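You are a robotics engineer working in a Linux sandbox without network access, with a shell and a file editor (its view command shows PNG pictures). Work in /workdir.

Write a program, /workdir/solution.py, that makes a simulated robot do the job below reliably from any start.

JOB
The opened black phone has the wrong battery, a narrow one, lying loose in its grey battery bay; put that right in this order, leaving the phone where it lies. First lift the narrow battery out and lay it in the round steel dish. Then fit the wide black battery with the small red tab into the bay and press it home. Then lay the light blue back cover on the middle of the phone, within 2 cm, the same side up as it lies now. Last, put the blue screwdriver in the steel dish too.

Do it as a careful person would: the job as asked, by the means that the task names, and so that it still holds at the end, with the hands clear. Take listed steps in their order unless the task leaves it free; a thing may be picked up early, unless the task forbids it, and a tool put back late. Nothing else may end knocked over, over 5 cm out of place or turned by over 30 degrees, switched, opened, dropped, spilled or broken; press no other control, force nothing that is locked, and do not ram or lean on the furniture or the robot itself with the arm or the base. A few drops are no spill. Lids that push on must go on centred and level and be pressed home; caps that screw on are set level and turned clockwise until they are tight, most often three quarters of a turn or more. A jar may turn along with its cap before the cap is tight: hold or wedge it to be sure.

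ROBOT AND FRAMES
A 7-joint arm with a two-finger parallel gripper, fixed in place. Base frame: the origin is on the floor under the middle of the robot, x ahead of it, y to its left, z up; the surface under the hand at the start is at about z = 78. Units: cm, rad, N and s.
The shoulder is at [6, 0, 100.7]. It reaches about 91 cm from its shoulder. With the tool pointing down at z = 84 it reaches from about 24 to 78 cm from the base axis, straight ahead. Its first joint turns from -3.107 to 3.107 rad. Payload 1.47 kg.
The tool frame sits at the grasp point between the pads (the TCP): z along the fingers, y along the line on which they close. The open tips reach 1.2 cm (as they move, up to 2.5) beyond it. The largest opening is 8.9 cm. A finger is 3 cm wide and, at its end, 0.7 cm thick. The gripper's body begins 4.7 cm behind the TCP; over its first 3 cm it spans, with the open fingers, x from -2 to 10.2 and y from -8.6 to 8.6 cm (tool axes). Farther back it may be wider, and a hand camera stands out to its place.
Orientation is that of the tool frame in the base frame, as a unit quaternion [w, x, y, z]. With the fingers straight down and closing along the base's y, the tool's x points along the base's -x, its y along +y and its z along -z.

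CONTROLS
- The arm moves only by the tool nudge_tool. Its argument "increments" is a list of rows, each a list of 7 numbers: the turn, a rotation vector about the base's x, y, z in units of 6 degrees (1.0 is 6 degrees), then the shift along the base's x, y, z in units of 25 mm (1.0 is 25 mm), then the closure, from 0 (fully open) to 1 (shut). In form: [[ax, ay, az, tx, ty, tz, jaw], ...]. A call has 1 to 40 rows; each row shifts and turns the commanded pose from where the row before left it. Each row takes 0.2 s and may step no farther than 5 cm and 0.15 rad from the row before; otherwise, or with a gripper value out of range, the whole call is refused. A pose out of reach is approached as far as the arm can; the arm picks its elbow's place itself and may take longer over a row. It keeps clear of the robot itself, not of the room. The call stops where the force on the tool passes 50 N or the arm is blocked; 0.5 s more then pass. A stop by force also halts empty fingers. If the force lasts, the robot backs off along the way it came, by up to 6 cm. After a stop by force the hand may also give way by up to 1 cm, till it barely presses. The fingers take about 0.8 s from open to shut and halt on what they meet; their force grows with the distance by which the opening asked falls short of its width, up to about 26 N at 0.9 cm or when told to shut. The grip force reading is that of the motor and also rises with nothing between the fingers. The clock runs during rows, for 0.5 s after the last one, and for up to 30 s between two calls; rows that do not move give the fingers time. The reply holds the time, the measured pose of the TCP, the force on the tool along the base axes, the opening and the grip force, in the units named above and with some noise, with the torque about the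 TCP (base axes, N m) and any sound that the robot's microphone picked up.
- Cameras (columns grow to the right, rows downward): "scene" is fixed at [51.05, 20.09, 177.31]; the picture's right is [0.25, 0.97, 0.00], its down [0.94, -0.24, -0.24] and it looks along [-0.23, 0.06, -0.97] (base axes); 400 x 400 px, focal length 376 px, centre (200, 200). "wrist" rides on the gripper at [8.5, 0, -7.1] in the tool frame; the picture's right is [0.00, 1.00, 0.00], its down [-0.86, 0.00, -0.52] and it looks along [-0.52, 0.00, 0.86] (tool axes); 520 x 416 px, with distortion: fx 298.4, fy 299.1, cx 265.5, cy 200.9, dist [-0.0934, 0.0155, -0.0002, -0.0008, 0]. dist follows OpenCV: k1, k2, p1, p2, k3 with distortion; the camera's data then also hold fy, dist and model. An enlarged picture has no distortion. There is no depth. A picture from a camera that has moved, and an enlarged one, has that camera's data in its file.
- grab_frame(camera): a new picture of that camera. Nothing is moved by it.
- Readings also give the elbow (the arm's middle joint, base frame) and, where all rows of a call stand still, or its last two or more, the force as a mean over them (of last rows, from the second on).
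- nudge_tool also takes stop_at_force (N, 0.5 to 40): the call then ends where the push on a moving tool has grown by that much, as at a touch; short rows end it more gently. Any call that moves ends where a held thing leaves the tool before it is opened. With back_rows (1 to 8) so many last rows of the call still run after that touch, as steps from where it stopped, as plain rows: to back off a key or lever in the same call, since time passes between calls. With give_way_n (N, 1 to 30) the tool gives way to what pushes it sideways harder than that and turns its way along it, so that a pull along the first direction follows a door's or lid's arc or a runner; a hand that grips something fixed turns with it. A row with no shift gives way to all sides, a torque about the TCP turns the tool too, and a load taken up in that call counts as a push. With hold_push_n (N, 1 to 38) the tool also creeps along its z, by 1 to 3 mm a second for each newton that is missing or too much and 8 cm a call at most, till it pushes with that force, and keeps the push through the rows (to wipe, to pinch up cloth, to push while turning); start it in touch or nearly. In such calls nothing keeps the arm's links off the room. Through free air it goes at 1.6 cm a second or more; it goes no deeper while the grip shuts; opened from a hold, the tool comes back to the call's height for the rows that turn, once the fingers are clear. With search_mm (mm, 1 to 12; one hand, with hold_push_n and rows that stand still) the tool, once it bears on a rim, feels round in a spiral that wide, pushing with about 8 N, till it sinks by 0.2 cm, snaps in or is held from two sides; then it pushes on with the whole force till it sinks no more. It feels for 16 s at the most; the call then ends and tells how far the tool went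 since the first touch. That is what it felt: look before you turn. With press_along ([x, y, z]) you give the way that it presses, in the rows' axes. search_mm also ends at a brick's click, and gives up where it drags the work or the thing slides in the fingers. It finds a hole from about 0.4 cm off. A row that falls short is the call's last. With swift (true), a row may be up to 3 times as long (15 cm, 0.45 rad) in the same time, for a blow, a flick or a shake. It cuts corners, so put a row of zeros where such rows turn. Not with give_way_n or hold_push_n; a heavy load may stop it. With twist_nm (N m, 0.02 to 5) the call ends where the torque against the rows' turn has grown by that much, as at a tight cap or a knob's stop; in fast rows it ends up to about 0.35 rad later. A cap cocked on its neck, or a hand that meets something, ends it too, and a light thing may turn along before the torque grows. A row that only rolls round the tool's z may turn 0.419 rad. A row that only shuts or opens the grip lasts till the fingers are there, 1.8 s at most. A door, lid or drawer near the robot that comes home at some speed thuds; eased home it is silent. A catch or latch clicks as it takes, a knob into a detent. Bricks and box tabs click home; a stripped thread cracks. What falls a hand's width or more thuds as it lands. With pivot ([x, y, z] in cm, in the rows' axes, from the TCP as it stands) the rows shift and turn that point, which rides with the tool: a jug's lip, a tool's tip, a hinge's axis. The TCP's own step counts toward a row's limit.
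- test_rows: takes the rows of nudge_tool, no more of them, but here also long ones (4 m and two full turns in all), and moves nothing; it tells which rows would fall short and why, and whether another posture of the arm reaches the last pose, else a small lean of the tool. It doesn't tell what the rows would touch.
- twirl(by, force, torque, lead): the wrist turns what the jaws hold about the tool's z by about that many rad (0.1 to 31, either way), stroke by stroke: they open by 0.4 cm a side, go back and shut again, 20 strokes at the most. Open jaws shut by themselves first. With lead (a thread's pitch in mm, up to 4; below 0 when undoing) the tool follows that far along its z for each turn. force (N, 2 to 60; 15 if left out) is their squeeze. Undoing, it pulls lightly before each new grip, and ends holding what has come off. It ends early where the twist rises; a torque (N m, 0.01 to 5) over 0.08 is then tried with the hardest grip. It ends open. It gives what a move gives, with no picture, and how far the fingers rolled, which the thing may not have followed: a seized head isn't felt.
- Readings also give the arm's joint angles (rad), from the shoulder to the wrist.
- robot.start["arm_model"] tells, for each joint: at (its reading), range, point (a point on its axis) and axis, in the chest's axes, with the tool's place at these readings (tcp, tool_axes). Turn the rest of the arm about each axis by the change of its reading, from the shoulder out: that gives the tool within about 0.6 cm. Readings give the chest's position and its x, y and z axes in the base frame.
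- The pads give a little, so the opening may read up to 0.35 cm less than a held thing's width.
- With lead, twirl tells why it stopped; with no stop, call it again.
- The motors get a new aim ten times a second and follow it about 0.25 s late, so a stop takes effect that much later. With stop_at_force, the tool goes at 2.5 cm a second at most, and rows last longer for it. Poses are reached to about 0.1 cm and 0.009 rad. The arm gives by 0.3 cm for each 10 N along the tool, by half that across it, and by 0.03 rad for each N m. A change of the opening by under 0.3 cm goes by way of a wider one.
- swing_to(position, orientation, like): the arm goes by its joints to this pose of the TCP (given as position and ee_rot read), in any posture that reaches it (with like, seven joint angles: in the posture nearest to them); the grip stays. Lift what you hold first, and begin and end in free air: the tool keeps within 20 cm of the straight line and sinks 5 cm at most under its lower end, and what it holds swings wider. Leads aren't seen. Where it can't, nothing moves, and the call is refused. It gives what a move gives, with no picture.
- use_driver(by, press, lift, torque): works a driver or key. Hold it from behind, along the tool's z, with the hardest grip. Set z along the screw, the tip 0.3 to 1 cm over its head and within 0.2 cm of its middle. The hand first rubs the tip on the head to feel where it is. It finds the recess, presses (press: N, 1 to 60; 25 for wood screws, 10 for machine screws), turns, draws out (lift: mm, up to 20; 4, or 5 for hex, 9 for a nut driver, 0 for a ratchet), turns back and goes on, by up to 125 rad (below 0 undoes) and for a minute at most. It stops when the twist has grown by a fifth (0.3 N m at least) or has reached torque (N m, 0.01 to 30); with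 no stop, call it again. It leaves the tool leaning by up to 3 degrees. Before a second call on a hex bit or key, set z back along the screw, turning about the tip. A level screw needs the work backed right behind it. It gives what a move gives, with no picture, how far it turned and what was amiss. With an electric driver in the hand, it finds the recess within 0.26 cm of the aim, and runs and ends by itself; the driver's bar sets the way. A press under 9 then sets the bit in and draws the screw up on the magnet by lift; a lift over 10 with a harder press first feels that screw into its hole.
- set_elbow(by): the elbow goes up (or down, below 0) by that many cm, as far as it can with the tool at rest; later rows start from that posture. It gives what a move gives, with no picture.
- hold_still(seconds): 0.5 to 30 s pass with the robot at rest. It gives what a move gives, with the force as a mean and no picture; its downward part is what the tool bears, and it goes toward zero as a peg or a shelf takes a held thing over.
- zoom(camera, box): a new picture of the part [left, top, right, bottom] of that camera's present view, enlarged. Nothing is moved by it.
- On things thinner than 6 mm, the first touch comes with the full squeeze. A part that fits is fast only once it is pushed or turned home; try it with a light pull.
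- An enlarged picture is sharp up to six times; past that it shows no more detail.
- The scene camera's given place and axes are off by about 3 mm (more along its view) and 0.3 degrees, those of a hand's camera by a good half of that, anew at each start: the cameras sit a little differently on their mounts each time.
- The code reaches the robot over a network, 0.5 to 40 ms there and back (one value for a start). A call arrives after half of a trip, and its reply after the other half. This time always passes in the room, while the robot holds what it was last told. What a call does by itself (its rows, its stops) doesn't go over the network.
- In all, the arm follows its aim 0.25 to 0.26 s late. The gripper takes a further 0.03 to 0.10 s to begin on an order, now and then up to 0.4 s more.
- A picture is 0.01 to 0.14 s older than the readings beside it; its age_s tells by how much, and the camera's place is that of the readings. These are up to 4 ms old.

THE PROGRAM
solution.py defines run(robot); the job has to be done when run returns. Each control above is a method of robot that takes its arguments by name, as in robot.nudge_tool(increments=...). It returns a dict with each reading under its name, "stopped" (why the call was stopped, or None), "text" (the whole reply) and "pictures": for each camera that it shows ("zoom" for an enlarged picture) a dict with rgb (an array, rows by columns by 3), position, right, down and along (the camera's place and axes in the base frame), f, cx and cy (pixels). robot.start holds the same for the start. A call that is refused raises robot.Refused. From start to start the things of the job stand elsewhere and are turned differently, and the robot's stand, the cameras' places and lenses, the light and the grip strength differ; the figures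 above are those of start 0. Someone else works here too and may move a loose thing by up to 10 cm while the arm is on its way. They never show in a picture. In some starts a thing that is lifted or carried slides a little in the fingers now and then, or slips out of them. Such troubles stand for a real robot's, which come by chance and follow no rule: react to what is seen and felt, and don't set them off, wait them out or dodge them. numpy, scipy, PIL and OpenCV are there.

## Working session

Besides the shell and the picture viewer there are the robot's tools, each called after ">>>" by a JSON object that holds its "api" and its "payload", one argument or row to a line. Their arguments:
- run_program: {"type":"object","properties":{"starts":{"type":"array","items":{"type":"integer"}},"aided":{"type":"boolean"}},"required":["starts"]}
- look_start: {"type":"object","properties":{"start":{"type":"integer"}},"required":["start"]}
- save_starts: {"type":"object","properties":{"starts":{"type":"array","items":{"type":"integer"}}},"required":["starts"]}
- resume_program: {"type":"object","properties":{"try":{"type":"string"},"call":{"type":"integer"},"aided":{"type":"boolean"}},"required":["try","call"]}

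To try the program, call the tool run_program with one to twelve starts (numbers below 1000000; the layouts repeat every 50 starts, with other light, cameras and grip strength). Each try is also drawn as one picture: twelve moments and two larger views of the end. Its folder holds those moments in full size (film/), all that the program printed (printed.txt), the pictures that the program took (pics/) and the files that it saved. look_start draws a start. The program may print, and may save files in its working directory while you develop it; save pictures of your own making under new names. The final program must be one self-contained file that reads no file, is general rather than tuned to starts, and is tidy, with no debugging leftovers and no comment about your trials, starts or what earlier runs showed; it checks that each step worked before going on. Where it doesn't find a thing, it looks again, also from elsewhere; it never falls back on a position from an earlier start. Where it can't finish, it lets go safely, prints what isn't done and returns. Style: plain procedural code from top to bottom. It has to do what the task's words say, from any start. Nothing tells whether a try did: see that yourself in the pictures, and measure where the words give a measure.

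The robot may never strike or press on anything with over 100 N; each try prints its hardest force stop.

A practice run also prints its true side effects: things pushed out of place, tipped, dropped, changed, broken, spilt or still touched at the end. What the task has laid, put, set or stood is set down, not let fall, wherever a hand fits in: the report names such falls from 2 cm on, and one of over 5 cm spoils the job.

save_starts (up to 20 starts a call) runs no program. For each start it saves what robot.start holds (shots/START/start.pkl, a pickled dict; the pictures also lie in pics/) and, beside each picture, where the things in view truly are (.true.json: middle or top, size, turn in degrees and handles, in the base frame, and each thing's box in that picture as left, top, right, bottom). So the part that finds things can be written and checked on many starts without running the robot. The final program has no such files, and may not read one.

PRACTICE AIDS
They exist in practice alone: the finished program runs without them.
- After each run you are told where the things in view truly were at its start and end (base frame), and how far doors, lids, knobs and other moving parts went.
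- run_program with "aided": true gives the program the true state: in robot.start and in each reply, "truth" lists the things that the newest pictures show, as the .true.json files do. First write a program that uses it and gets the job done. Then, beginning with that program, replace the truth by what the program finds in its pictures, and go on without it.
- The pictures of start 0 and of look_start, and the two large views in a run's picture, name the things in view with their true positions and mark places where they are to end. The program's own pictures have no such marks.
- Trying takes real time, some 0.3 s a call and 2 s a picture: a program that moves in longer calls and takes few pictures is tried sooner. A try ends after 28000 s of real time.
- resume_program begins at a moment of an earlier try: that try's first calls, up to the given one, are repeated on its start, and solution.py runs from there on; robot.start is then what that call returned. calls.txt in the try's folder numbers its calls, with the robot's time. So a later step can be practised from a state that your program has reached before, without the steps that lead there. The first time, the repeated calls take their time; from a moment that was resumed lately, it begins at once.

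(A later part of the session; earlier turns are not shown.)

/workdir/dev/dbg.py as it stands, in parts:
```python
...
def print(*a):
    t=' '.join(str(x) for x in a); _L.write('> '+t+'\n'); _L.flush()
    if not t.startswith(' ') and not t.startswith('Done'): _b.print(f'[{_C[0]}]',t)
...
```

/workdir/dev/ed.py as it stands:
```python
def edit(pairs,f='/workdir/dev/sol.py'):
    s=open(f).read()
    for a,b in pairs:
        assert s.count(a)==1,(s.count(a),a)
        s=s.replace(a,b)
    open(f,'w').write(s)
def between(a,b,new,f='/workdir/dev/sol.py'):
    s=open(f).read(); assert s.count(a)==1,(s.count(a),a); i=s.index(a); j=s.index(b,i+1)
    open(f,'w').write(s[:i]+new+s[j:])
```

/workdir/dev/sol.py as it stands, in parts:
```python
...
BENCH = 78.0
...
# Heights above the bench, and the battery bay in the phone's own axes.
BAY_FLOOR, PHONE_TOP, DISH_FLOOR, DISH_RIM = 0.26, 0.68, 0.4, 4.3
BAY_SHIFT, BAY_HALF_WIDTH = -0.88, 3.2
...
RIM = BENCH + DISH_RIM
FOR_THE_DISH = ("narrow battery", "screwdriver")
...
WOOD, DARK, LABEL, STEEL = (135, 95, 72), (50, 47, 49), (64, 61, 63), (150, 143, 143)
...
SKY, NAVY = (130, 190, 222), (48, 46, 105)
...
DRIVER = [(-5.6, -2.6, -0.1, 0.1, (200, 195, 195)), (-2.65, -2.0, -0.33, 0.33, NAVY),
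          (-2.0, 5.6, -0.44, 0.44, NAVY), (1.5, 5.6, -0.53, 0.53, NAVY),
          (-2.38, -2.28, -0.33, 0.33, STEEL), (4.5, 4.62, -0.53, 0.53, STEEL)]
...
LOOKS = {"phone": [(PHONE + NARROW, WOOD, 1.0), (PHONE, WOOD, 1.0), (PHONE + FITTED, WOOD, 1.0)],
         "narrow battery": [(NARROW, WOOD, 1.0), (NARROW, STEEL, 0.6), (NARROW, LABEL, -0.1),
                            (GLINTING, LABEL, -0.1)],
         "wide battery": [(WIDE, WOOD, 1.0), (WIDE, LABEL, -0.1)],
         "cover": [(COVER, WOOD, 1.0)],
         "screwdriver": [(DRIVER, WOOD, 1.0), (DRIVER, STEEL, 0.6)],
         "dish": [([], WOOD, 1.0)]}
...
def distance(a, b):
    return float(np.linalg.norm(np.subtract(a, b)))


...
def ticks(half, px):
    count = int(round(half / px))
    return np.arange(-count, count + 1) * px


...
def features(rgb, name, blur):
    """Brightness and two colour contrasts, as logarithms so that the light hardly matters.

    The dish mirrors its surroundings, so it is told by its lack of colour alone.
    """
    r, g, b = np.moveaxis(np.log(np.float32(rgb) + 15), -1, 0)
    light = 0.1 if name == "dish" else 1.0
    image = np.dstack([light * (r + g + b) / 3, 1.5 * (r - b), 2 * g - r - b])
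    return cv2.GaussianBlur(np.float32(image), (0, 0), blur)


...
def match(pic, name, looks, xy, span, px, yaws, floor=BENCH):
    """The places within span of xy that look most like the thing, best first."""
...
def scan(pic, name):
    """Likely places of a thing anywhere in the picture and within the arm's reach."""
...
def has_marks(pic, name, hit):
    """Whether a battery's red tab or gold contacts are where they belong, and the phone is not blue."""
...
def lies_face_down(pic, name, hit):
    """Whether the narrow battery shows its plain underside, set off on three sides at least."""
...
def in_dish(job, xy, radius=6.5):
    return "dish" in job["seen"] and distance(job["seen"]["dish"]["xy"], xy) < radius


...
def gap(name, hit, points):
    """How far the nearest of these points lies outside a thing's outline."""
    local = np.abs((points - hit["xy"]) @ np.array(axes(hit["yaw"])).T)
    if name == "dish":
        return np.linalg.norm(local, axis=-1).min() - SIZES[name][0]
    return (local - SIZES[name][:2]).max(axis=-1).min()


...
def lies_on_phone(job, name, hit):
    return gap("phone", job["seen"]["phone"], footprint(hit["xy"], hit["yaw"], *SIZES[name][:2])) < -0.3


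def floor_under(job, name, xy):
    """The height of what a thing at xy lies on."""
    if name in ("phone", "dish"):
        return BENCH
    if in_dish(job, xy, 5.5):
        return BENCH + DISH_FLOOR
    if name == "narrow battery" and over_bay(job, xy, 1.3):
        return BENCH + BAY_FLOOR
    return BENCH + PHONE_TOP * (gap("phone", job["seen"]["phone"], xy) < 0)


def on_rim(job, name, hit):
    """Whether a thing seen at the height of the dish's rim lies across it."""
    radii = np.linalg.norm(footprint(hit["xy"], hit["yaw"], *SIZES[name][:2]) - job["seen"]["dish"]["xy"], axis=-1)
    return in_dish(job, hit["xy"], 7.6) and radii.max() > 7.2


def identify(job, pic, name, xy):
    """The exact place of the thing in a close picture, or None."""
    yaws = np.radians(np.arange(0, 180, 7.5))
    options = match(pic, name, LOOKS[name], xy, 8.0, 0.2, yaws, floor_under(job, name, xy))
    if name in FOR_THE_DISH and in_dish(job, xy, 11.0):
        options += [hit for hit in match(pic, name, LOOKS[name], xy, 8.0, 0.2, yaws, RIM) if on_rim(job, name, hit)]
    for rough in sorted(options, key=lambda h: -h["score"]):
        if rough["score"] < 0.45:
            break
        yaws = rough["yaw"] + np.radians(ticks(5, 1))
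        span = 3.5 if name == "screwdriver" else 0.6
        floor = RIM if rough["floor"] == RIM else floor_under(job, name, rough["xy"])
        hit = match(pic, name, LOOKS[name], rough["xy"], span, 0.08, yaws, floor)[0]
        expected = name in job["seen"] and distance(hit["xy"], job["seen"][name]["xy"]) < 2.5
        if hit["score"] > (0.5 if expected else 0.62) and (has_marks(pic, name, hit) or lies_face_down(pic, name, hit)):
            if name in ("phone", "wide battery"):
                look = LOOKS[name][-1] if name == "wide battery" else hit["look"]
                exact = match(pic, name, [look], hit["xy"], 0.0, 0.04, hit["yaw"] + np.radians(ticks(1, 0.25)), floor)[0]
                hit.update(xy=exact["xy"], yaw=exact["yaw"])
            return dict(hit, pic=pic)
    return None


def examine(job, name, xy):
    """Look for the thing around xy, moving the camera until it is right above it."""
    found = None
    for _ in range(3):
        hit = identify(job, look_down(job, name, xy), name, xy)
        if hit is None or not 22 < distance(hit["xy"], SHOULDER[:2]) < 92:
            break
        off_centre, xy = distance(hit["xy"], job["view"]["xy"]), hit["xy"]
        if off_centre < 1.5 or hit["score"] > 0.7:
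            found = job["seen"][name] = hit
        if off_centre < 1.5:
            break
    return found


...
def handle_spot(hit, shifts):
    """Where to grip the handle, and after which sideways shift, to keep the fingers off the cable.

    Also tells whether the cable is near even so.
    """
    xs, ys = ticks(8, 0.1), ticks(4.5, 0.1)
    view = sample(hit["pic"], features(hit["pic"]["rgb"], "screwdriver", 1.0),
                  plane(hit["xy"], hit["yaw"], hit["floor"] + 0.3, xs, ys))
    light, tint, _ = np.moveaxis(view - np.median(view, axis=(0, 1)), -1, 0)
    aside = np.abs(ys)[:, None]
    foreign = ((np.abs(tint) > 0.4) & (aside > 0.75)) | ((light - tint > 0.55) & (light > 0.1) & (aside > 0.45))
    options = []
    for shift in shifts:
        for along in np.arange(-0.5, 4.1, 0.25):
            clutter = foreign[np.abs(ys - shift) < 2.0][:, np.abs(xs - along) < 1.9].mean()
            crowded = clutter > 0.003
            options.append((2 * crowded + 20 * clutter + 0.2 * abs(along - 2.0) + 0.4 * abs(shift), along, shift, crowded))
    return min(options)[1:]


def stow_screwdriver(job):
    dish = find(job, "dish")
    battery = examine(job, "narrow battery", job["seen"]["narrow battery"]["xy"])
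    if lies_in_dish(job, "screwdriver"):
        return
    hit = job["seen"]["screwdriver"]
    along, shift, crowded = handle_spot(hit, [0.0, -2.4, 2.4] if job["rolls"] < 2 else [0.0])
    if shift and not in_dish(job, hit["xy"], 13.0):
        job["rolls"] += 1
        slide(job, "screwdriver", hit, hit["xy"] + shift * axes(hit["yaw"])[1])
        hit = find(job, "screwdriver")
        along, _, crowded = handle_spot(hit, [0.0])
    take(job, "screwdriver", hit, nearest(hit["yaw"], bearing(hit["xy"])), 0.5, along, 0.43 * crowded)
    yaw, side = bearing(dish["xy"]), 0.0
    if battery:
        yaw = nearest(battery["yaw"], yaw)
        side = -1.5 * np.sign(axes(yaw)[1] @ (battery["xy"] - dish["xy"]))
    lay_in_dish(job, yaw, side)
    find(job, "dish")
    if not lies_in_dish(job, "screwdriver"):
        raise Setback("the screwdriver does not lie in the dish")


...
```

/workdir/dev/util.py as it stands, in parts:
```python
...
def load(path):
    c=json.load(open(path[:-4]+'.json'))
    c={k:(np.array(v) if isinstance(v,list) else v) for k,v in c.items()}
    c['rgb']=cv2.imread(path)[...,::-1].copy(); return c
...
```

```bash
cd /workdir; cat > /tmp/e.py <<'E'
import sys; sys.path.insert(0,'/workdir/dev')
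from ed import *
edit([
('''    The dish mirrors its surroundings, so it is told by its lack of colour alone.
    """
    r, g, b = np.moveaxis(np.log(np.float32(rgb) + 15), -1, 0)
    light = 0.1 if name == "dish" else 1.0
    image = np.dstack([light * (r + g + b) / 3, 1.5 * (r - b), 2 * g - r - b])
    return cv2.GaussianBlur(np.float32(image), (0, 0), blur)
''','''    The dish mirrors its surroundings, so it is told by its lack of colour alone; the
    screwdriver is told mostly by its lack of green, whatever it lies on.
    """
    r, g, b = np.moveaxis(np.log(np.float32(rgb) + 15), -1, 0)
    weights = {"dish": (0.1, 1, 1), "screwdriver": (0.7, 0.3, 3)}.get(name, 1)
    image = np.dstack([(r + g + b) / 3, 1.5 * (r - b), 2 * g - r - b]) * weights
    return cv2.GaussianBlur(np.float32(image), (0, 0), blur)
'''),
('''features(hit["pic"]["rgb"], "screwdriver", 1.0)''','''features(hit["pic"]["rgb"], "cable", 1.0)'''),
('''(DRIVER, STEEL, 0.6)],''','''(DRIVER, STEEL, 0.6), (DRIVER, SKY, 0.6)],'''),
('''BAY_FLOOR, PHONE_TOP, DISH_FLOOR, DISH_RIM = 0.26, 0.68, 0.4, 4.3''','''BAY_FLOOR, PHONE_TOP, COVER_TOP, DISH_FLOOR, DISH_RIM = 0.26, 0.68, 1.2, 0.4, 4.3'''),
('''    return BENCH + PHONE_TOP * (gap("phone", job["seen"]["phone"], xy) < 0)
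''','''    outside = gap("phone", job["seen"]["phone"], xy)
    return BENCH + (COVER_TOP * (outside < 0.5) if name == "screwdriver" else PHONE_TOP * (outside < 0))
'''),
('''    along, shift, crowded = handle_spot(hit, [0.0, -2.4, 2.4] if job["rolls"] < 2 else [0.0])
    if shift and not in_dish(job, hit["xy"], 13.0):
''','''    on_bench = not in_dish(job, hit["xy"], 13.0) and not lies_on_phone(job, "screwdriver", hit)
    along, shift, crowded = handle_spot(hit, [0.0, -2.4, 2.4] if job["rolls"] < 2 else [0.0]) if on_bench else (2.0, 0, 0)
    if shift:
'''),
])
between('def identify(','def examine(','''def refine(job, pic, name, rough):
    """The exact place of the thing near a rough hit, or None if it is something else."""
    span = 3.5 if name == "screwdriver" else 0.6
    floor = RIM if rough["floor"] == RIM else floor_under(job, name, rough["xy"])
    hit = match(pic, name, LOOKS[name], rough["xy"], span, 0.08, rough["yaw"] + np.radians(ticks(5, 1)), floor)[0]
    expected = name in job["seen"] and distance(hit["xy"], job["seen"][name]["xy"]) < 2.5
    if hit["score"] < (0.5 if expected else 0.62) or not (has_marks(pic, name, hit) or lies_face_down(pic, name, hit)):
        return None
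    if name in ("phone", "wide battery"):
        look = LOOKS[name][-1] if name == "wide battery" else hit["look"]
        exact = match(pic, name, [look], hit["xy"], 0.0, 0.04, hit["yaw"] + np.radians(ticks(1, 0.25)), floor)[0]
        hit.update(xy=exact["xy"], yaw=exact["yaw"])
    return dict(hit, pic=pic)


def identify(job, pic, name, xy):
    """The best place for the thing in a close picture, or None; near the dish it may lie on the rim."""
    floors = [floor_under(job, name, xy)] + [RIM] * (name in FOR_THE_DISH and in_dish(job, xy, 11.0))
    hits = []
    for floor in floors:
        for rough in match(pic, name, LOOKS[name], xy, 8.0, 0.2, np.radians(np.arange(0, 180, 7.5)), floor):
            hit = rough["score"] > 0.45 and refine(job, pic, name, rough)
            if hit and (floor < RIM or on_rim(job, name, hit)):
                hits.append(hit)
                break
    return max(hits, key=lambda h: h["score"], default=None)


''')
E
python3 /tmp/e.py; cat > dev/g11.py <<'E'
import sys,pickle,glob,json,numpy as np,cv2
from multiprocessing import Pool
sys.path.insert(0,'dev'); import sol; from sol import *
cv2.setNumThreads(1)
S=[d for d in pickle.load(open('dev/driver.pkl','rb')) if d['truth']['centre'][2]>78.7 and d['run'][:3]=='022']
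def f(d):
    h=identify({'seen':d['seen']},d['pic'],'screwdriver',d['xy'])
    return f"{d['run']} {d['call']} z{d['truth']['centre'][2]} "+('None     ' if h is None else f"{h['score']:.2f} {distance(h['xy'],d['truth']['centre'][:2]):.2f} {h['floor']-78:.1f}")
def g(s):
    st=pickle.load(open(f'shots/{s}/start.pkl','rb')); T={}
    for fn in glob.glob(f'shots/{s}/pics/*.true.json'):
        j=json.load(open(fn)); j=j if isinstance(j,list) else j.get('things',j)
        for t in j: T[t['name']]=t
    t=T.get('blue screwdriver'); H=scan(st['pictures']['scene'],'screwdriver')
    return f"{s}:"+','.join(f"{h['score']:.2f}{'*' if t and distance(h['xy'],t['centre'][:2])<4.5 else ''}" for h in H)
if __name__=='__main__':
    P=Pool(2)
    for o in P.map(f,S,1): print(o)
    print(' '.join(P.map(g,range(40),1)))
E
time python3 dev/g11.py
```

```text
022_start13 62 z79.7 0.80 0.02 1.2
022_start13 95 z79.7 0.81 0.15 1.2
022_start18 105 z81.0 0.85 0.48 0.4
022_start21 62 z79.7 0.80 0.20 1.2
022_start3 64 z79.6 0.78 0.08 1.2
022_start3 73 z79.6 0.79 0.09 1.2
022_start3 94 z79.3 0.76 0.04 0.0
022_start3 120 z79.3 0.75 0.09 0.0
022_start3 181 z78.9 0.91 0.07 0.4
022_start33 88 z78.9 0.86 0.13 0.4
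022_start5 148 z79.4 0.86 0.09 1.2
022_start5 161 z79.4 0.87 0.06 1.2
022_start5 196 z78.9 0.90 0.08 0.4
022_start6 115 z78.9 0.89 0.15 0.4
022_start9 63 z79.4 0.83 3.03 1.2
022_start9 80 z82.5 0.74 0.15 4.3
022_start9 101 z78.9 0.91 0.09 0.4
0:0.91* 1:0.90* 2:0.88* 3:0.92*,0.70,0.67 4:0.90* 5:0.97* 6:0.91* 7:0.75,0.65* 8:0.94* 9:0.89* 10:0.94*,0.64,0.61 11:0.96* 12:0.90* 13:0.93* 14:0.95* 15:0.91* 16:0.92* 17:0.90* 18:0.87*,0.63,0.63 19:0.93* 20:0.94* 21:0.87* 22:0.93* 23:0.89*,0.62 24:0.95*,0.61,0.61 25:0.92*,0.65,0.64 26:0.90*,0.62 27:0.95* 28:0.95*,0.61 29:0.90* 30:0.95* 31:0.94* 32:0.91* 33:0.91* 34:0.94*,0.60 35:0.93* 36:0.95* 37:0.91* 38:0.95* 39:0.92*
real	5m43.444s
user	11m9.904s
sys	0m1.424s
```

```bash
cd /workdir; ls; ls dev; cat dev/mk.sh; wc -l dev/sol.py; cat dev/x_a.py; cat dev/x_b.py; cat dev/dbg.py
```

```text
dev
pics
runs
shots
solution.py
start0
t.png
dbg.py
driver.pkl
ed.py
g1.py
g10.py
g11.py
g2.py
g3.py
g4.py
g5.py
g6.py
g7.py
g8.py
g9.py
hs_010_start0.pkl
hs_010_start2.pkl
hs_011_start0.pkl
hs_011_start1.pkl
hs_015_start3.pkl
hs_015_start5.pkl
hs_016_start16.pkl
hs_016_start24.pkl
hs_016_start36.pkl
hs_016_start37.pkl
lg.sh
lib0.py
lib1.py
m0.png
m1.png
m2.png
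m3.png
mk.sh
mont.py
narrow.pkl
sol.py
sol_v1.py
sol_v2.py
t1.py
t2.py
tab.py
util.py
v.png
v2.png
vis.py
w0.png
x.py
x_a.py
x_b.py
x_drop.py
x_slip.py
#!/bin/bash
cd /workdir; cat dev/sol.py dev/dbg.py "$@" > solution.py; python3 -c "import solution"
966 dev/sol.py
_AT['narrow battery']=[_on('wide battery',3.0),_rim(5.5,9.0)]; _STOP[0]=1
def remove_narrow_battery(job):
    d=find(job,'dish'); calibrate(job); job['seen']['narrow battery']={'xy':d['xy']}
def fit_wide_battery(job): pass
def _side(job):
    p=job['seen']['phone']; ex,ey=axes(p['yaw']); s=np.sign(ey@(tool_pose(job)[0][:2]-p['xy']))
    return p['xy']+s*_rng.uniform(2,7)*ey+_rng.uniform(-3,3)*ex
_AT['cover']=[('edge',_side)]
_AT['screwdriver']=[_on('cover',4.0),_rim(4.0,8.5)]


# ---- debug wrapper
import sys as _sys, time as _time
_N={'phone':'opened phone','wide battery':'phone battery','cover':'phone back cover','screwdriver':'blue screwdriver','dish':'steel parts dish','narrow battery':'thin old battery'}
_T={}; _C=[0]; _G=globals(); _L=None
import builtins as _b
def print(*a):
    t=' '.join(str(x) for x in a); _L.write('> '+t+'\n'); _L.flush()
    if not t.startswith(' ') and not t.startswith('Done'): _b.print(f'[{_C[0]}]',t)
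def _r(x): return np.round(x,2).tolist()
class _Rob:
    def __init__(s,r): s._r=r; s.start=r.start; s.Refused=r.Refused
    def __getattr__(s,k):
        f=getattr(s._r,k)
        def g(**a):
            out=f(**a); _C[0]+=1
            for t in out.get('truth',[]): _T[t['name']]=t
            if 'position' in out and k not in ('zoom','grab_frame'):
                inc=np.array(a.get('increments',[[0]*7]))
                _L.write(f"{_C[0]} {k[:5]} n{len(inc)} d{_r(inc[:,3:6].sum(0)*2.5)} jaw{inc[-1,6]:.2f} -> {out['position']} w{out['width']} g{out['grasp_force']} f{out['contact_force']} q{np.round(out['joint angles'],1).tolist()} {(out['stopped'] or '')[:60]}\n"); _L.flush()
            else: _L.write(f"{_C[0]} {k} {a.get('camera')}\n")
            if k=='nudge_tool':
                h=[l for l in out['text'].split('\n') if l.startswith('heard')]
                if out['stopped'] or h: print(f'  [{_C[0]}] stop',(out['stopped'] or '')[:70],h,out['position'],out['width'],out['contact_force'])
            return out
        return g
def _wrap(name,fn):
    old=_G[name]
    def new(*a,**k):
        out=old(*a,**k); fn(out,*a,**k); return out
    _G[name]=new
_D=[]
def _id(out,job,pic,name,xy):
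    t=_T.get(_N[name]); _D.append(dict(pic=pic,name=name,xy=xy,truth=t,call=_C[0],seen={k:{a:b for a,b in v.items() if a!='pic'} for k,v in job['seen'].items()}))
    if out is None: print(f'  [{_C[0]}] identify',name,'NONE at',_r(xy),t and t['centre']); return
    e=(_r(out['xy']-t['centre'][:2]),round(float(np.degrees(out['yaw'])-t['yaw']-90+180)%360-180,1)) if t else ''
    print(f'  [{_C[0]}] identify',name,round(out['score'],2),LOOKS[name].index(out['look']),_r(out['xy']),e,round(out['floor'],2))
_wrap('identify',_id)
_wrap('calibrate',lambda o,job: print('    bias',_r(job['bias'])))
_wrap('handle_spot',lambda o,*a: print('    handle',_r(o)))
_wrap('take',lambda o,job,name,hit,*a: print(f'  [{_C[0]}] took',name,'tip',round(tip_height(job)-hit['floor'],2),job['now']['width'],job['now']['grasp_force'],_r(job['held']['offset']),_r(np.degrees(job['held']['attitude']))))
def _pre(name,fn):
    old=_G[name]
    def new(*a,**k):
        fn(*a,**k); return old(*a,**k)
    _G[name]=new
def _lg(job):
    h=job['held']
    if h:
        p,f=tool_pose(job); c=p+f@h['offset']; t=_T.get(_N[h['name']])
        print(f'  [{_C[0]}] let go',h['name'],_r(c[:2]),'under',round(c[2]-SIZES[h['name']][2]/2,2),'tip',round(tip_height(job),2),t and (t['centre'],t['tilt']))
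_pre('let_go',_lg)
_mt=cv2.minMaxLoc
def _mm(a):
    o=_mt(a); _G['_score']=round(o[1],2); return o
cv2.minMaxLoc=_mm
_run=run
def run(robot):
    t=_time.process_time(); _G['_L']=open('log.txt','w')
    import pickle; _run(_Rob(robot)); pickle.dump(_D,open('ident.pkl','wb')); pickle.dump(_GL,open('glimpse.pkl','wb')); print('calls',_C[0],'cpu',round(_time.process_time()-t))

_wrap('has_room',lambda o,job,name,*a: o or print('  no room',name))
_pre('slide',lambda job,name,hit,goal,turn=0: print('slide',name,_r(hit['xy']),'->',_r(goal),round(np.degrees(turn),1)))
_DROP={}
_carry=carry; _send=send; _A=[None]
def carry(job,xy,yaw,height):
    d=_DROP.get(job['held']['name'])
    _A[0]=d if d else None
    try: return _carry(job,xy,yaw,height)
    finally: _A[0]=None
def send(job,steps,**o):
    if _A[0]:
        way=np.cumsum([s[1][:2] for s in steps],axis=0); L=np.linalg.norm(way,axis=1)
        if L[-1]>2:
            d=_A[0].pop(0); _A[0]=None; d=d if d>=0 else L[-1]+d
            k=int(np.argmin(abs(L-d))); sc=d/max(L[k],1e-6)
            rows=[[float(n) for n in (*np.degrees(t)/6,*np.divide(s,2.5)*sc,np.clip(1-(job['opening'] if i<k else job['held']['width']+1.2)/FULL_OPENING,0,1))] for i,(t,s) in enumerate(steps[:k+2])]
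            job['now']=job['robot'].nudge_tool(increments=rows); n=job['held']['name']; job['held']=None; job['view']=None
            job['seen'][n]={'xy':tool_pose(job)[0][:2]}; raise Setback(f'TEST DROP {n} at {d:.1f} of {L[-1]:.1f}')
    return _send(job,steps,**o)

_GL=[]; _gl=glimpse; _pic=picture
def picture(job,*a):
    p=_pic(job,*a); _G['_last']=p; return p
def glimpse(job,name,hit,span):
    o=None
    try:
        o=_gl(job,name,hit,span); return o
    finally:
        print(f'  [{_C[0]}] glimpse',name,None if o is None else _r(o),_G.get('_score'))
        _GL.append(dict(pic=_last,name=name,hit=dict(hit),span=span,held=job['held'],now={k:job['now'][k] for k in ('position','ee_rot','width')},truth=_T.get(_N[name])))

_AT={}; _rng=np.random.default_rng(int(_time.time()*1000)%2**31); _carry2=carry
def carry(job,xy,yaw,height):
    n=job['held']['name']
    if _AT.get(n):
        tag,fn=_AT[n].pop(0); p=fn(job); y0=job['held']['attitude'][0]
        y=y0+_rng.uniform(0,1)*nearest(yaw-y0,0,2*np.pi)
        y=float(np.clip(nearest(y,bearing(p),2*np.pi),bearing(p)-1.6,bearing(p)+1.6))
        _carry2(job,p,y,height); w=job['held']['width']; job['held']=None
        job['opening']=min(w+0.6,FULL_OPENING); _send(job,rest(3)); job['seen'][n]={'xy':tool_pose(job)[0][:2]}
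        t=[t for t in job['robot'].grab_frame(camera='wrist')['truth'] if t['name']==_N[n]]
        raise Setback(f'TEST DROP {n} {tag} at {_r(p)} -> {t and (t[0]["centre"],t[0]["tilt"])}')
    return _carry2(job,xy,yaw,height)
def _rim(lo,hi):
    def f(job):
        d=job['seen']['dish']['xy']; v=tool_pose(job)[0][:2]-d; r=_rng.uniform(lo,hi); print('  rim',round(r,1))
        return d+r*v/np.linalg.norm(v)
    return ('rim',f)
def _on(name,r): return ('on '+name,lambda job: job['seen'][name]['xy']+_rng.uniform(-r,r,2))
_NS=[0]; _find=find
def find(job,name):
    try: return _find(job,name)
    except Setback as e:
        if 'not to be seen' in str(e):
            _NS[0]+=1
            if _NS[0]>=2: _G['ATTEMPTS']=0; raise _Quit(str(e))
        raise
class _Quit(Exception): pass
_STOP=[99]; _co=carry_out; _K=[0]
def carry_out(job,step):
    _K[0]+=1
    if _K[0]>_STOP[0]+1: return False
    try: return _co(job,step)
    except _Quit as e: print('QUIT',e); return False
```

```bash
cd /workdir; sed -n 1,480p dev/sol.py
```

```text
"""Swap the phone's battery, lay the back cover on the phone and put the screwdriver in the dish.

Lengths are in cm, angles in rad. A thing's own x runs along its length. A tool attitude is
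(yaw, pitch, roll): yaw is the heading of the camera's side of the hand, pitch tips the fingers
toward that side, roll tips them sideways.
"""
import cv2
import numpy as np
from scipy.spatial.transform import Rotation

BENCH = 78.0
SHOULDER = np.array([6.0, 0.0, 100.7])
UP = np.array([0.0, 0.0, 1.0])
FLIP = np.diag([1.0, -1.0, -1.0])
FULL_OPENING = 8.88
CAMERA = np.array([8.5, 0.0, -7.1])     # the wrist camera in the tool frame
CAMERA_PITCH = 0.543                    # the pitch at which it looks straight down
LOOK_HEIGHT = 21.5
ATTEMPTS = 10

# Heights above the bench, and the battery bay in the phone's own axes.
BAY_FLOOR, PHONE_TOP, COVER_TOP, DISH_FLOOR, DISH_RIM = 0.26, 0.68, 1.2, 0.4, 4.3
BAY_SHIFT, BAY_HALF_WIDTH = -0.88, 3.2
OVER_RIM = DISH_RIM + 0.55
RIM = BENCH + DISH_RIM
FOR_THE_DISH = ("narrow battery", "screwdriver")

# Half length, half width and thickness.
SIZES = {"phone": (7.3, 3.6, PHONE_TOP), "narrow battery": (3.05, 1.77, 0.42),
         "wide battery": (3.7, 3.06, 0.44), "cover": (7.55, 3.8, 0.6),
         "screwdriver": (5.6, 0.52, 1.04), "dish": (7.4, 7.4, DISH_RIM)}

# What the things look like from above, as patches (x from, x to, y from, y to, colour).
WOOD, DARK, LABEL, STEEL = (135, 95, 72), (50, 47, 49), (64, 61, 63), (150, 143, 143)
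PRINT, RED, GOLD, GLINT = (92, 88, 90), (215, 65, 70), (200, 140, 60), (235, 220, 140)
SKY, NAVY = (130, 190, 222), (48, 46, 105)
NARROW = [(-3.05, 3.05, -1.77, 1.77, LABEL), (-1.05, 0.8, -1.5, 1.5, PRINT), (-1.75, -1.35, -1.45, 1.45, PRINT),
          (-2.8, -2.15, 1.0, 1.5, STEEL), (1.5, 2.35, -1.3, -0.9, STEEL),
          (2.5, 3.0, 0.8, 1.4, GOLD), (2.5, 3.0, -1.4, -0.8, GOLD)]
GLINTING = NARROW + [(*patch[:4], GLINT) for patch in NARROW[-2:]]
WIDE = [(-3.7, 3.7, -3.06, 3.06, LABEL), (-1.3, 0.9, -2.55, 2.55, PRINT), (-2.35, -1.65, -2.45, 2.45, PRINT),
        (1.4, 3.0, 0.1, 2.55, PRINT), (-3.45, -2.7, 1.8, 2.55, STEEL), (2.1, 2.85, -2.17, -1.7, STEEL),
        (-0.82, 0.0, 2.4, 3.08, RED), (3.4, 3.8, -2.22, -1.4, GOLD)]
PHONE = [(-7.3, 7.3, -3.6, 3.6, STEEL), (-7.1, 7.1, -3.42, 3.42, DARK),
         (-4.7, 3.0, -3.2, 3.2, STEEL), (3.2, 5.0, -2.7, -1.9, STEEL)]
FITTED = [(-4.7, 3.0, -3.2, 3.2, DARK)] + [(x0 + BAY_SHIFT, x1 + BAY_SHIFT, *rest) for x0, x1, *rest in WIDE]
COVER = [(-7.55, 7.55, -3.8, 3.8, SKY), (2.3, 5.6, -2.1, 2.5, DARK)]
DRIVER = [(-5.6, -2.6, -0.1, 0.1, (200, 195, 195)), (-2.65, -2.0, -0.33, 0.33, NAVY),
          (-2.0, 5.6, -0.44, 0.44, NAVY), (1.5, 5.6, -0.53, 0.53, NAVY),
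          (-2.38, -2.28, -0.33, 0.33, STEEL), (4.5, 4.62, -0.53, 0.53, STEEL)]
# The ways in which each thing may be seen: (patches, colour around it, width of that margin).
LOOKS = {"phone": [(PHONE + NARROW, WOOD, 1.0), (PHONE, WOOD, 1.0), (PHONE + FITTED, WOOD, 1.0)],
         "narrow battery": [(NARROW, WOOD, 1.0), (NARROW, STEEL, 0.6), (NARROW, LABEL, -0.1),
                            (GLINTING, LABEL, -0.1)],
         "wide battery": [(WIDE, WOOD, 1.0), (WIDE, LABEL, -0.1)],
         "cover": [(COVER, WOOD, 1.0)],
         "screwdriver": [(DRIVER, WOOD, 1.0), (DRIVER, STEEL, 0.6), (DRIVER, SKY, 0.6)],
         "dish": [([], WOOD, 1.0)]}


class Setback(Exception):
    """A step did not go as planned and has to be begun again."""


class FellShort(Setback):
    """The arm did not get as far as it was sent."""


# ---------------------------------------------------------------- geometry

def axes(yaw):
    return np.array([np.cos(yaw), np.sin(yaw)]), np.array([-np.sin(yaw), np.cos(yaw)])


def distance(a, b):
    return float(np.linalg.norm(np.subtract(a, b)))


def bearing(point):
    return np.arctan2(point[1] - SHOULDER[1], point[0] - SHOULDER[0])


def nearest(angle, wish, period=np.pi):
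    """The angle, changed by whole periods, that lies nearest to the wish."""
    return wish + (angle - wish + period / 2) % period - period / 2


def orientation(attitude):
    yaw, pitch, roll = attitude
    return Rotation.from_euler("ZXY", [yaw, roll, -pitch]).as_matrix() @ FLIP


def tip_reach(opening):
    """How far the fingertips reach beyond the TCP at this opening."""
    return float(np.interp(opening, [0, 1.0, 1.8, 2.7, 3.6, 4.45, 5.3, 6.2, 7.1, 8.0, 8.88],
                           [2.45, 2.52, 2.54, 2.53, 2.48, 2.38, 2.25, 2.07, 1.86, 1.58, 1.23]))


def tip_depth(frame, opening):
    """How far the lowest corner of the fingertips lies below the TCP."""
    return np.abs(frame[2]) @ [1.5, opening / 2 + 0.7, tip_reach(opening)]


def fingertip(attitude, opening):
    """The point between the fingertips, in the tool frame, that is lowest at this pitch."""
    return np.array([-1.5 * min(attitude[1] / 0.2, 1), 0, tip_reach(opening)])


def within_reach(tip, frame):
    """Whether the arm can bring its fingertips to this point without being stretched."""
    flange = tip - 27.2 * frame[:, 2] - SHOULDER
    along = flange @ frame[:, 2]
    return np.hypot(along, np.sqrt(flange @ flange - along ** 2) - 7.6) < 63.6


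# ---------------------------------------------------------------- pictures

def project(pic, points):
    rays = np.asarray(points, float) - pic["position"]
    depth = np.maximum(rays @ pic["along"], 1e-3)
    x, y = rays @ pic["right"] / depth, rays @ pic["down"] / depth
    if "dist" in pic:
        r2 = np.minimum(x * x + y * y, 2.0)
        gain = 1 + pic["dist"][0] * r2 + pic["dist"][1] * r2 * r2
        x, y = x * gain, y * gain
    return pic["cx"] + pic["f"] * x, pic["cy"] + pic.get("fy", pic["f"]) * y


def ticks(half, px):
    count = int(round(half / px))
    return np.arange(-count, count + 1) * px


def plane(xy, yaw, z, xs, ys):
    """A level grid of points around xy, its columns running along yaw."""
    ex, ey = axes(yaw)
    flat = xy + xs[None, :, None] * ex + ys[:, None, None] * ey
    return np.dstack([flat, np.full(flat.shape[:2], z)])


def sample(pic, image, points):
    u, v = project(pic, points)
    return cv2.remap(image, np.float32(u - 0.5), np.float32(v - 0.5), cv2.INTER_LINEAR,
                     borderMode=cv2.BORDER_CONSTANT, borderValue=cv2.mean(image))


def features(rgb, name, blur):
    """Brightness and two colour contrasts, as logarithms so that the light hardly matters.

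    The dish mirrors its surroundings, so it is told by its lack of colour alone; the
    screwdriver is told mostly by its lack of green, whatever it lies on.
    """
    r, g, b = np.moveaxis(np.log(np.float32(rgb) + 15), -1, 0)
    weights = {"dish": (0.1, 1, 1), "screwdriver": (0.7, 0.3, 3)}.get(name, 1)
    image = np.dstack([(r + g + b) / 3, 1.5 * (r - b), 2 * g - r - b]) * weights
    return cv2.GaussianBlur(np.float32(image), (0, 0), blur)


def picture_features(pic, name, px):
    return features(pic["rgb"], name, max(0.6, 0.5 * px * pic["f"] / (pic["position"][2] - BENCH)))


def drawing(name, look, px, extra=0.0):
    """The features that a thing and the margin around it are expected to have."""
    patches, ground, margin = look
    half_x, half_y, _ = SIZES[name]
    x, y = np.meshgrid(ticks(half_x + margin + extra, px), ticks(half_y + margin + extra, px))
    rgb = np.zeros(x.shape + (3,)) + ground
    for x0, x1, y0, y1, colour in patches:
        part = (np.clip(np.minimum(x - x0, x1 - x) / px + 0.5, 0, 1)
                * np.clip(np.minimum(y - y0, y1 - y) / px + 0.5, 0, 1))[..., None]
        rgb = rgb * (1 - part) + part * colour
    if name == "dish":
        rgb[np.hypot(x, y) < half_x] = STEEL
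    return features(rgb, name, 0.7)


def face_height(name):
    return SIZES[name][2] * (0.5 if name == "screwdriver" else 1.0)


def match(pic, name, looks, xy, span, px, yaws, floor=BENCH):
    """The places within span of xy that look most like the thing, best first."""
    image = picture_features(pic, name, px)
    models = [drawing(name, look, px) for look in looks]
    xs, ys = ticks(SIZES[name][0] + 1 + span, px), ticks(SIZES[name][1] + 1 + span, px)
    hits = []
    for yaw in [0.0] if name == "dish" else yaws:
        view = sample(pic, image, plane(xy, yaw, floor + face_height(name), xs, ys))
        ex, ey = axes(yaw)
        for look, model in zip(looks, models):
            rows, columns = model.shape[:2]
            for turn, shape in ((0.0, model), (np.pi, model[::-1, ::-1].copy())):
                scores = cv2.matchTemplate(view, shape, cv2.TM_CCOEFF_NORMED)
                for _ in range(3):
                    _, score, _, (i, j) = cv2.minMaxLoc(scores)
                    cv2.circle(scores, (i, j), int(4 / px), -1, -1)
                    hits.append({"score": score, "yaw": yaw + turn, "look": look, "floor": floor,
                                 "xy": xy + xs[i + columns // 2] * ex + ys[j + rows // 2] * ey})
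    best = []
    for hit in sorted(hits, key=lambda h: -h["score"]):
        if len(best) < 3 and all(distance(hit["xy"], other["xy"]) > 4 for other in best):
            best.append(hit)
    return best


def scan(pic, name):
    """Likely places of a thing anywhere in the picture and within the arm's reach."""
    steps = (BENCH - pic["position"][2]) / pic["along"][2]
    middle = (pic["position"] + steps * pic["along"])[:2]
    px = 0.55 if SIZES[name][0] > 7 else 0.35
    hits = match(pic, name, LOOKS[name], middle, min(steps, 55), px, np.radians(np.arange(0, 180, 9)))
    return [h for h in hits if h["score"] > 0.6 and 22 < distance(h["xy"], SHOULDER[:2]) < 92]


def has_marks(pic, name, hit):
    """Whether a battery's red tab or gold contacts are where they belong, and the phone is not blue."""
    image = features(pic["rgb"], name, 1.0)
    z = hit["floor"] + face_height(name)

    def colour(x, y):
        spot = plane(hit["xy"], hit["yaw"], z, x + ticks(0.15, 0.05), y + ticks(0.15, 0.05))
        return np.median(sample(pic, image, spot), axis=(0, 1))

    if name == "narrow battery":
        return all(distance(colour(2.75, y), colour(x, 0)) > 0.5 for x in (0, 2.75) for y in (-1.1, 1.1))
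    if name == "wide battery":
        return distance(colour(-0.4, 2.7), colour(0, 0)) > 0.5
    return name != "phone" or colour(0, 0)[1] > -0.4


def lies_face_down(pic, name, hit):
    """Whether the narrow battery shows its plain underside, set off on three sides at least."""
    if name != "narrow battery" or hit["score"] < 0.6:
        return False
    half_x, half_y, thickness = SIZES[name]
    view = sample(pic, features(pic["rgb"], name, 1.0),
                  plane(hit["xy"], hit["yaw"], hit["floor"] + thickness, ticks(half_x + 0.5, 0.1), ticks(half_y + 0.5, 0.1)))
    face = view[9:-9, 9:-9]
    colour = np.median(face, axis=(0, 1))
    sides = [view[:2], view[-2:], view[:, :2], view[:, -2:]]
    return (np.percentile(np.linalg.norm(face - colour, axis=-1), 98) < 0.3
            and sum(distance(np.median(side, axis=(0, 1)), colour) > 0.4 for side in sides) >= 3)


def picture(job, camera, spread=None):
    """A new picture; with spread, the middle of the wrist camera's view enlarged."""
    if spread:
        lens = job["robot"].start["pictures"][camera]
        u, v, half = lens["cx"], lens["cy"], spread * lens["f"]
        box = [int(u - 1.25 * half), int(v - half), int(u + 1.25 * half), int(v + half)]
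        pic = job["robot"].zoom(camera=camera, box=box)["pictures"]["zoom"]
    else:
        pic = job["robot"].grab_frame(camera=camera)["pictures"][camera]
    pic = dict(pic)
    if camera == "wrist":
        pic["position"] = pic["position"] + job["bias"][0] * pic["right"] + job["bias"][1] * pic["down"]
    return pic


# ---------------------------------------------------------------- motion

def tool_pose(job):
    w, x, y, z = job["now"]["ee_rot"]
    return np.array(job["now"]["position"], float), Rotation.from_quat([x, y, z, w]).as_matrix()


def tool_attitude(job):
    position, frame = tool_pose(job)
    yaw, roll, pitch = Rotation.from_matrix(frame @ FLIP).as_euler("ZXY")
    return np.array([nearest(yaw, bearing(position), 2 * np.pi), -pitch, roll])


def tip_height(job):
    position, frame = tool_pose(job)
    return position[2] - tip_depth(frame, job["now"]["width"])


def send(job, steps, **options):
    """Run (turn, shift) steps, and tell whether a touch that was asked for ended them."""
    jaw = np.clip(1 - job["opening"] / FULL_OPENING, 0, 1)
    rows = [[float(n) for n in (*np.degrees(turn) / 6, *np.divide(shift, 2.5), jaw)] for turn, shift in steps]
    job["view"] = None
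    for first in range(0, len(rows), 40):
        now = job["now"] = job["robot"].nudge_tool(increments=rows[first:first + 40], **options)
        job["snapped"] |= any(line.startswith("heard") and "snap" in line for line in now["text"].splitlines())
        held = job["held"]
        if held and now["width"] < held["width"] - 0.45:
            job["held"] = None
            job["seen"][held["name"]] = {"xy": tool_pose(job)[0][:2]}
            raise Setback(f"the {held['name']} left the fingers")
        if now["stopped"]:
            if "stop_at_force" in options:
                return True
            raise Setback(f"a move ended early: {now['stopped']}")
    return False


def rest(count):
    return [(np.zeros(3), np.zeros(3))] * count


def move(job, position, attitude=None):
    """Go in a straight line, starting and ending gently; the wrist stays clear of its limits."""
    here, frame = tool_pose(job)
    first = tool_attitude(job)
    last = first.copy() if attitude is None else np.array(attitude, float)
    last[0] = nearest(last[0], bearing(position), 2 * np.pi)
    pace = 2.0 if job["held"] else 3.0
    count = int(max(distance(here, position) / pace, np.abs(last - first).sum() / 0.09)) + 1
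    shares = 0.5 - 0.5 * np.cos(np.linspace(0, np.pi, count + 1))
    steps = []
    for before, share in zip(shares, shares[1:]):
        turned = orientation(first + share * (last - first))
        steps.append((Rotation.from_matrix(turned @ frame.T).as_rotvec(), (share - before) * (position - here)))
        frame = turned
    send(job, steps + rest(2))
    if distance(tool_pose(job)[0], position) > 0.8:
        raise FellShort("the arm fell short of its aim")


def trim(job, position, attitude, tolerance):
    """Correct the pose until it is within the tolerance along each of the tool's axes."""
    for _ in range(12):
        here, frame = tool_pose(job)
        turn = Rotation.from_matrix(orientation(attitude) @ frame.T).as_rotvec()
        if np.all(np.abs((position - here) @ frame) < tolerance) and np.linalg.norm(turn) < 0.008:
            return
        send(job, [(0.6 * turn, 0.6 * (position - here))] + rest(1))


def feel(job, shift, force=2.5, step=0.08):
    """Creep by this shift, and tell whether a touch ended the move."""
    count = int(np.linalg.norm(shift) / step) + 1
    return send(job, [(np.zeros(3), shift / count)] * count, stop_at_force=force)


def set_opening(job, opening):
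    if abs(job["opening"] - opening) > 0.01:
        job["opening"] = opening
        send(job, rest(3))


def rise(job, height):
    """Lift the hand until the fingertips are this far above the bench; a stretched arm draws in."""
    position, frame = tool_pose(job)
    lift = BENCH + height - tip_height(job)
    if lift > 0.2:
        goals = [position + np.append(-inward * axes(bearing(position))[0], lift) for inward in np.arange(0, lift, 0.2)]
        move(job, next((goal for goal in goals if within_reach(goal + frame[:, 2], frame)), goals[-1]))


def travel(job, position, attitude):
    """Go to a pose with empty fingers, on a way that clears the dish and the clutter."""
    here = tool_pose(job)[0]
    level = BENCH + 7.0 + tip_depth(orientation(attitude), job["opening"])
    if distance(here[:2], position[:2]) > 7:
        rise(job, 7.0)
        if position[2] < level:
            move(job, np.append(position[:2], level), attitude)
    else:
        rise(job, 3.0)
    move(job, position, attitude)


def unfold(job):
    """Bring the arm into its plain posture: elbow up, camera away from the base."""
    rise(job, 14.0)
    heading = bearing(tool_pose(job)[0])
    position = np.append(SHOULDER[:2] + 52 * axes(heading)[0], BENCH + 20)
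    x, y, z, w = Rotation.from_matrix(orientation((heading, 0, 0))).as_quat()
    try:
        job["now"] = job["robot"].swing_to(position=position.tolist(), orientation=[w, x, y, z],
                                           like=[float(heading), 0.1, 0.0, 1.7, 0.0, 1.3, 0.0])
        job["view"] = None
    except job["robot"].Refused:
        move(job, position, (heading, 0, 0))


# ---------------------------------------------------------------- finding things

def aim_camera(job, xy, height, turn=0.0):
    """Hold the wrist camera over xy; very near and very far places it has to see at a slant."""
    radius = distance(xy, SHOULDER[:2])
    pitch = CAMERA_PITCH * np.clip((radius - 24) / 18, 0, 1)
    attitude = (bearing(xy) + turn, pitch, 0.0)
    outward = height * np.tan(CAMERA_PITCH - pitch) - max(radius - 83, 0)
    camera = np.append(xy + outward * axes(attitude[0])[0], BENCH + height)
    if abs(job["now"]["joint angles"][2]) > 0.7:
        unfold(job)
    rise(job, 3.0)
    job["opening"] = FULL_OPENING
    try:
        travel(job, camera - orientation(attitude) @ CAMERA, attitude)
    except FellShort:
        pass        # a picture tells where it was taken from


def look_down(job, name, xy, turn=0.0):
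    """An enlarged picture from above xy; the last one serves if nothing has moved since."""
    view = job["view"]
    if view is None or turn or distance(view["xy"], xy) > 1.5:
        spot, height = xy, LOOK_HEIGHT
        if name == "dish" or in_dish(job, xy, 6.0):
            height += DISH_RIM
        elif in_dish(job, xy, 10.0):        # look in under the rim
            spot = xy + 0.7 * (xy - job["seen"]["dish"]["xy"])
        aim_camera(job, spot, height, turn)
        job["view"] = {"xy": xy, "pic": picture(job, "wrist", 0.5)}
    return job["view"]["pic"]


def in_dish(job, xy, radius=6.5):
    return "dish" in job["seen"] and distance(job["seen"]["dish"]["xy"], xy) < radius


def bay_middle(phone):
    return phone["xy"] + BAY_SHIFT * axes(phone["yaw"])[0]


def over_bay(job, xy, slack):
    phone = job["seen"]["phone"]
    return np.abs(np.array(axes(phone["yaw"])) @ (xy - bay_middle(phone))).max() < slack


def gap(name, hit, points):
    """How far the nearest of these points lies outside a thing's outline."""
    local = np.abs((points - hit["xy"]) @ np.array(axes(hit["yaw"])).T)
    if name == "dish":
        return np.linalg.norm(local, axis=-1).min() - SIZES[name][0]
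    return (local - SIZES[name][:2]).max(axis=-1).min()


def footprint(xy, yaw, half_length, half_width):
    return plane(xy, yaw, 0, ticks(half_length, 0.1), ticks(half_width, 0.1))[..., :2]


def lies_on_phone(job, name, hit):
    return gap("phone", job["seen"]["phone"], footprint(hit["xy"], hit["yaw"], *SIZES[name][:2])) < -0.3


def floor_under(job, name, xy):
    """The height of what a thing at xy lies on."""
    if name in ("phone", "dish"):
        return BENCH
    if in_dish(job, xy, 5.5):
        return BENCH + DISH_FLOOR
    if name == "narrow battery" and over_bay(job, xy, 1.3):
        return BENCH + BAY_FLOOR
    outside = gap("phone", job["seen"]["phone"], xy)
    return BENCH + (COVER_TOP * (outside < 0.5) if name == "screwdriver" else PHONE_TOP * (outside < 0))


def on_rim(job, name, hit):
    """Whether a thing seen at the height of the dish's rim lies across it."""
    radii = np.linalg.norm(footprint(hit["xy"], hit["yaw"], *SIZES[name][:2]) - job["seen"]["dish"]["xy"], axis=-1)
    return in_dish(job, hit["xy"], 7.6) and radii.max() > 7.2


def refine(job, pic, name, rough):
    """The exact place of the thing near a rough hit, or None if it is something else."""
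    span = 3.5 if name == "screwdriver" else 0.6
    floor = RIM if rough["floor"] == RIM else floor_under(job, name, rough["xy"])
    hit = match(pic, name, LOOKS[name], rough["xy"], span, 0.08, rough["yaw"] + np.radians(ticks(5, 1)), floor)[0]
    expected = name in job["seen"] and distance(hit["xy"], job["seen"][name]["xy"]) < 2.5
    if hit["score"] < (0.5 if expected else 0.62) or not (has_marks(pic, name, hit) or lies_face_down(pic, name, hit)):
        return None
    if name in ("phone", "wide battery"):
        look = LOOKS[name][-1] if name == "wide battery" else hit["look"]
        exact = match(pic, name, [look], hit["xy"], 0.0, 0.04, hit["yaw"] + np.radians(ticks(1, 0.25)), floor)[0]
        hit.update(xy=exact["xy"], yaw=exact["yaw"])
    return dict(hit, pic=pic)


def identify(job, pic, name, xy):
    """The best place for the thing in a close picture, or None; near the dish it may lie on the rim."""
    floors = [floor_under(job, name, xy)] + [RIM] * (name in FOR_THE_DISH and in_dish(job, xy, 11.0))
    hits = []
    for floor in floors:
        for rough in match(pic, name, LOOKS[name], xy, 8.0, 0.2, np.radians(np.arange(0, 180, 7.5)), floor):
```

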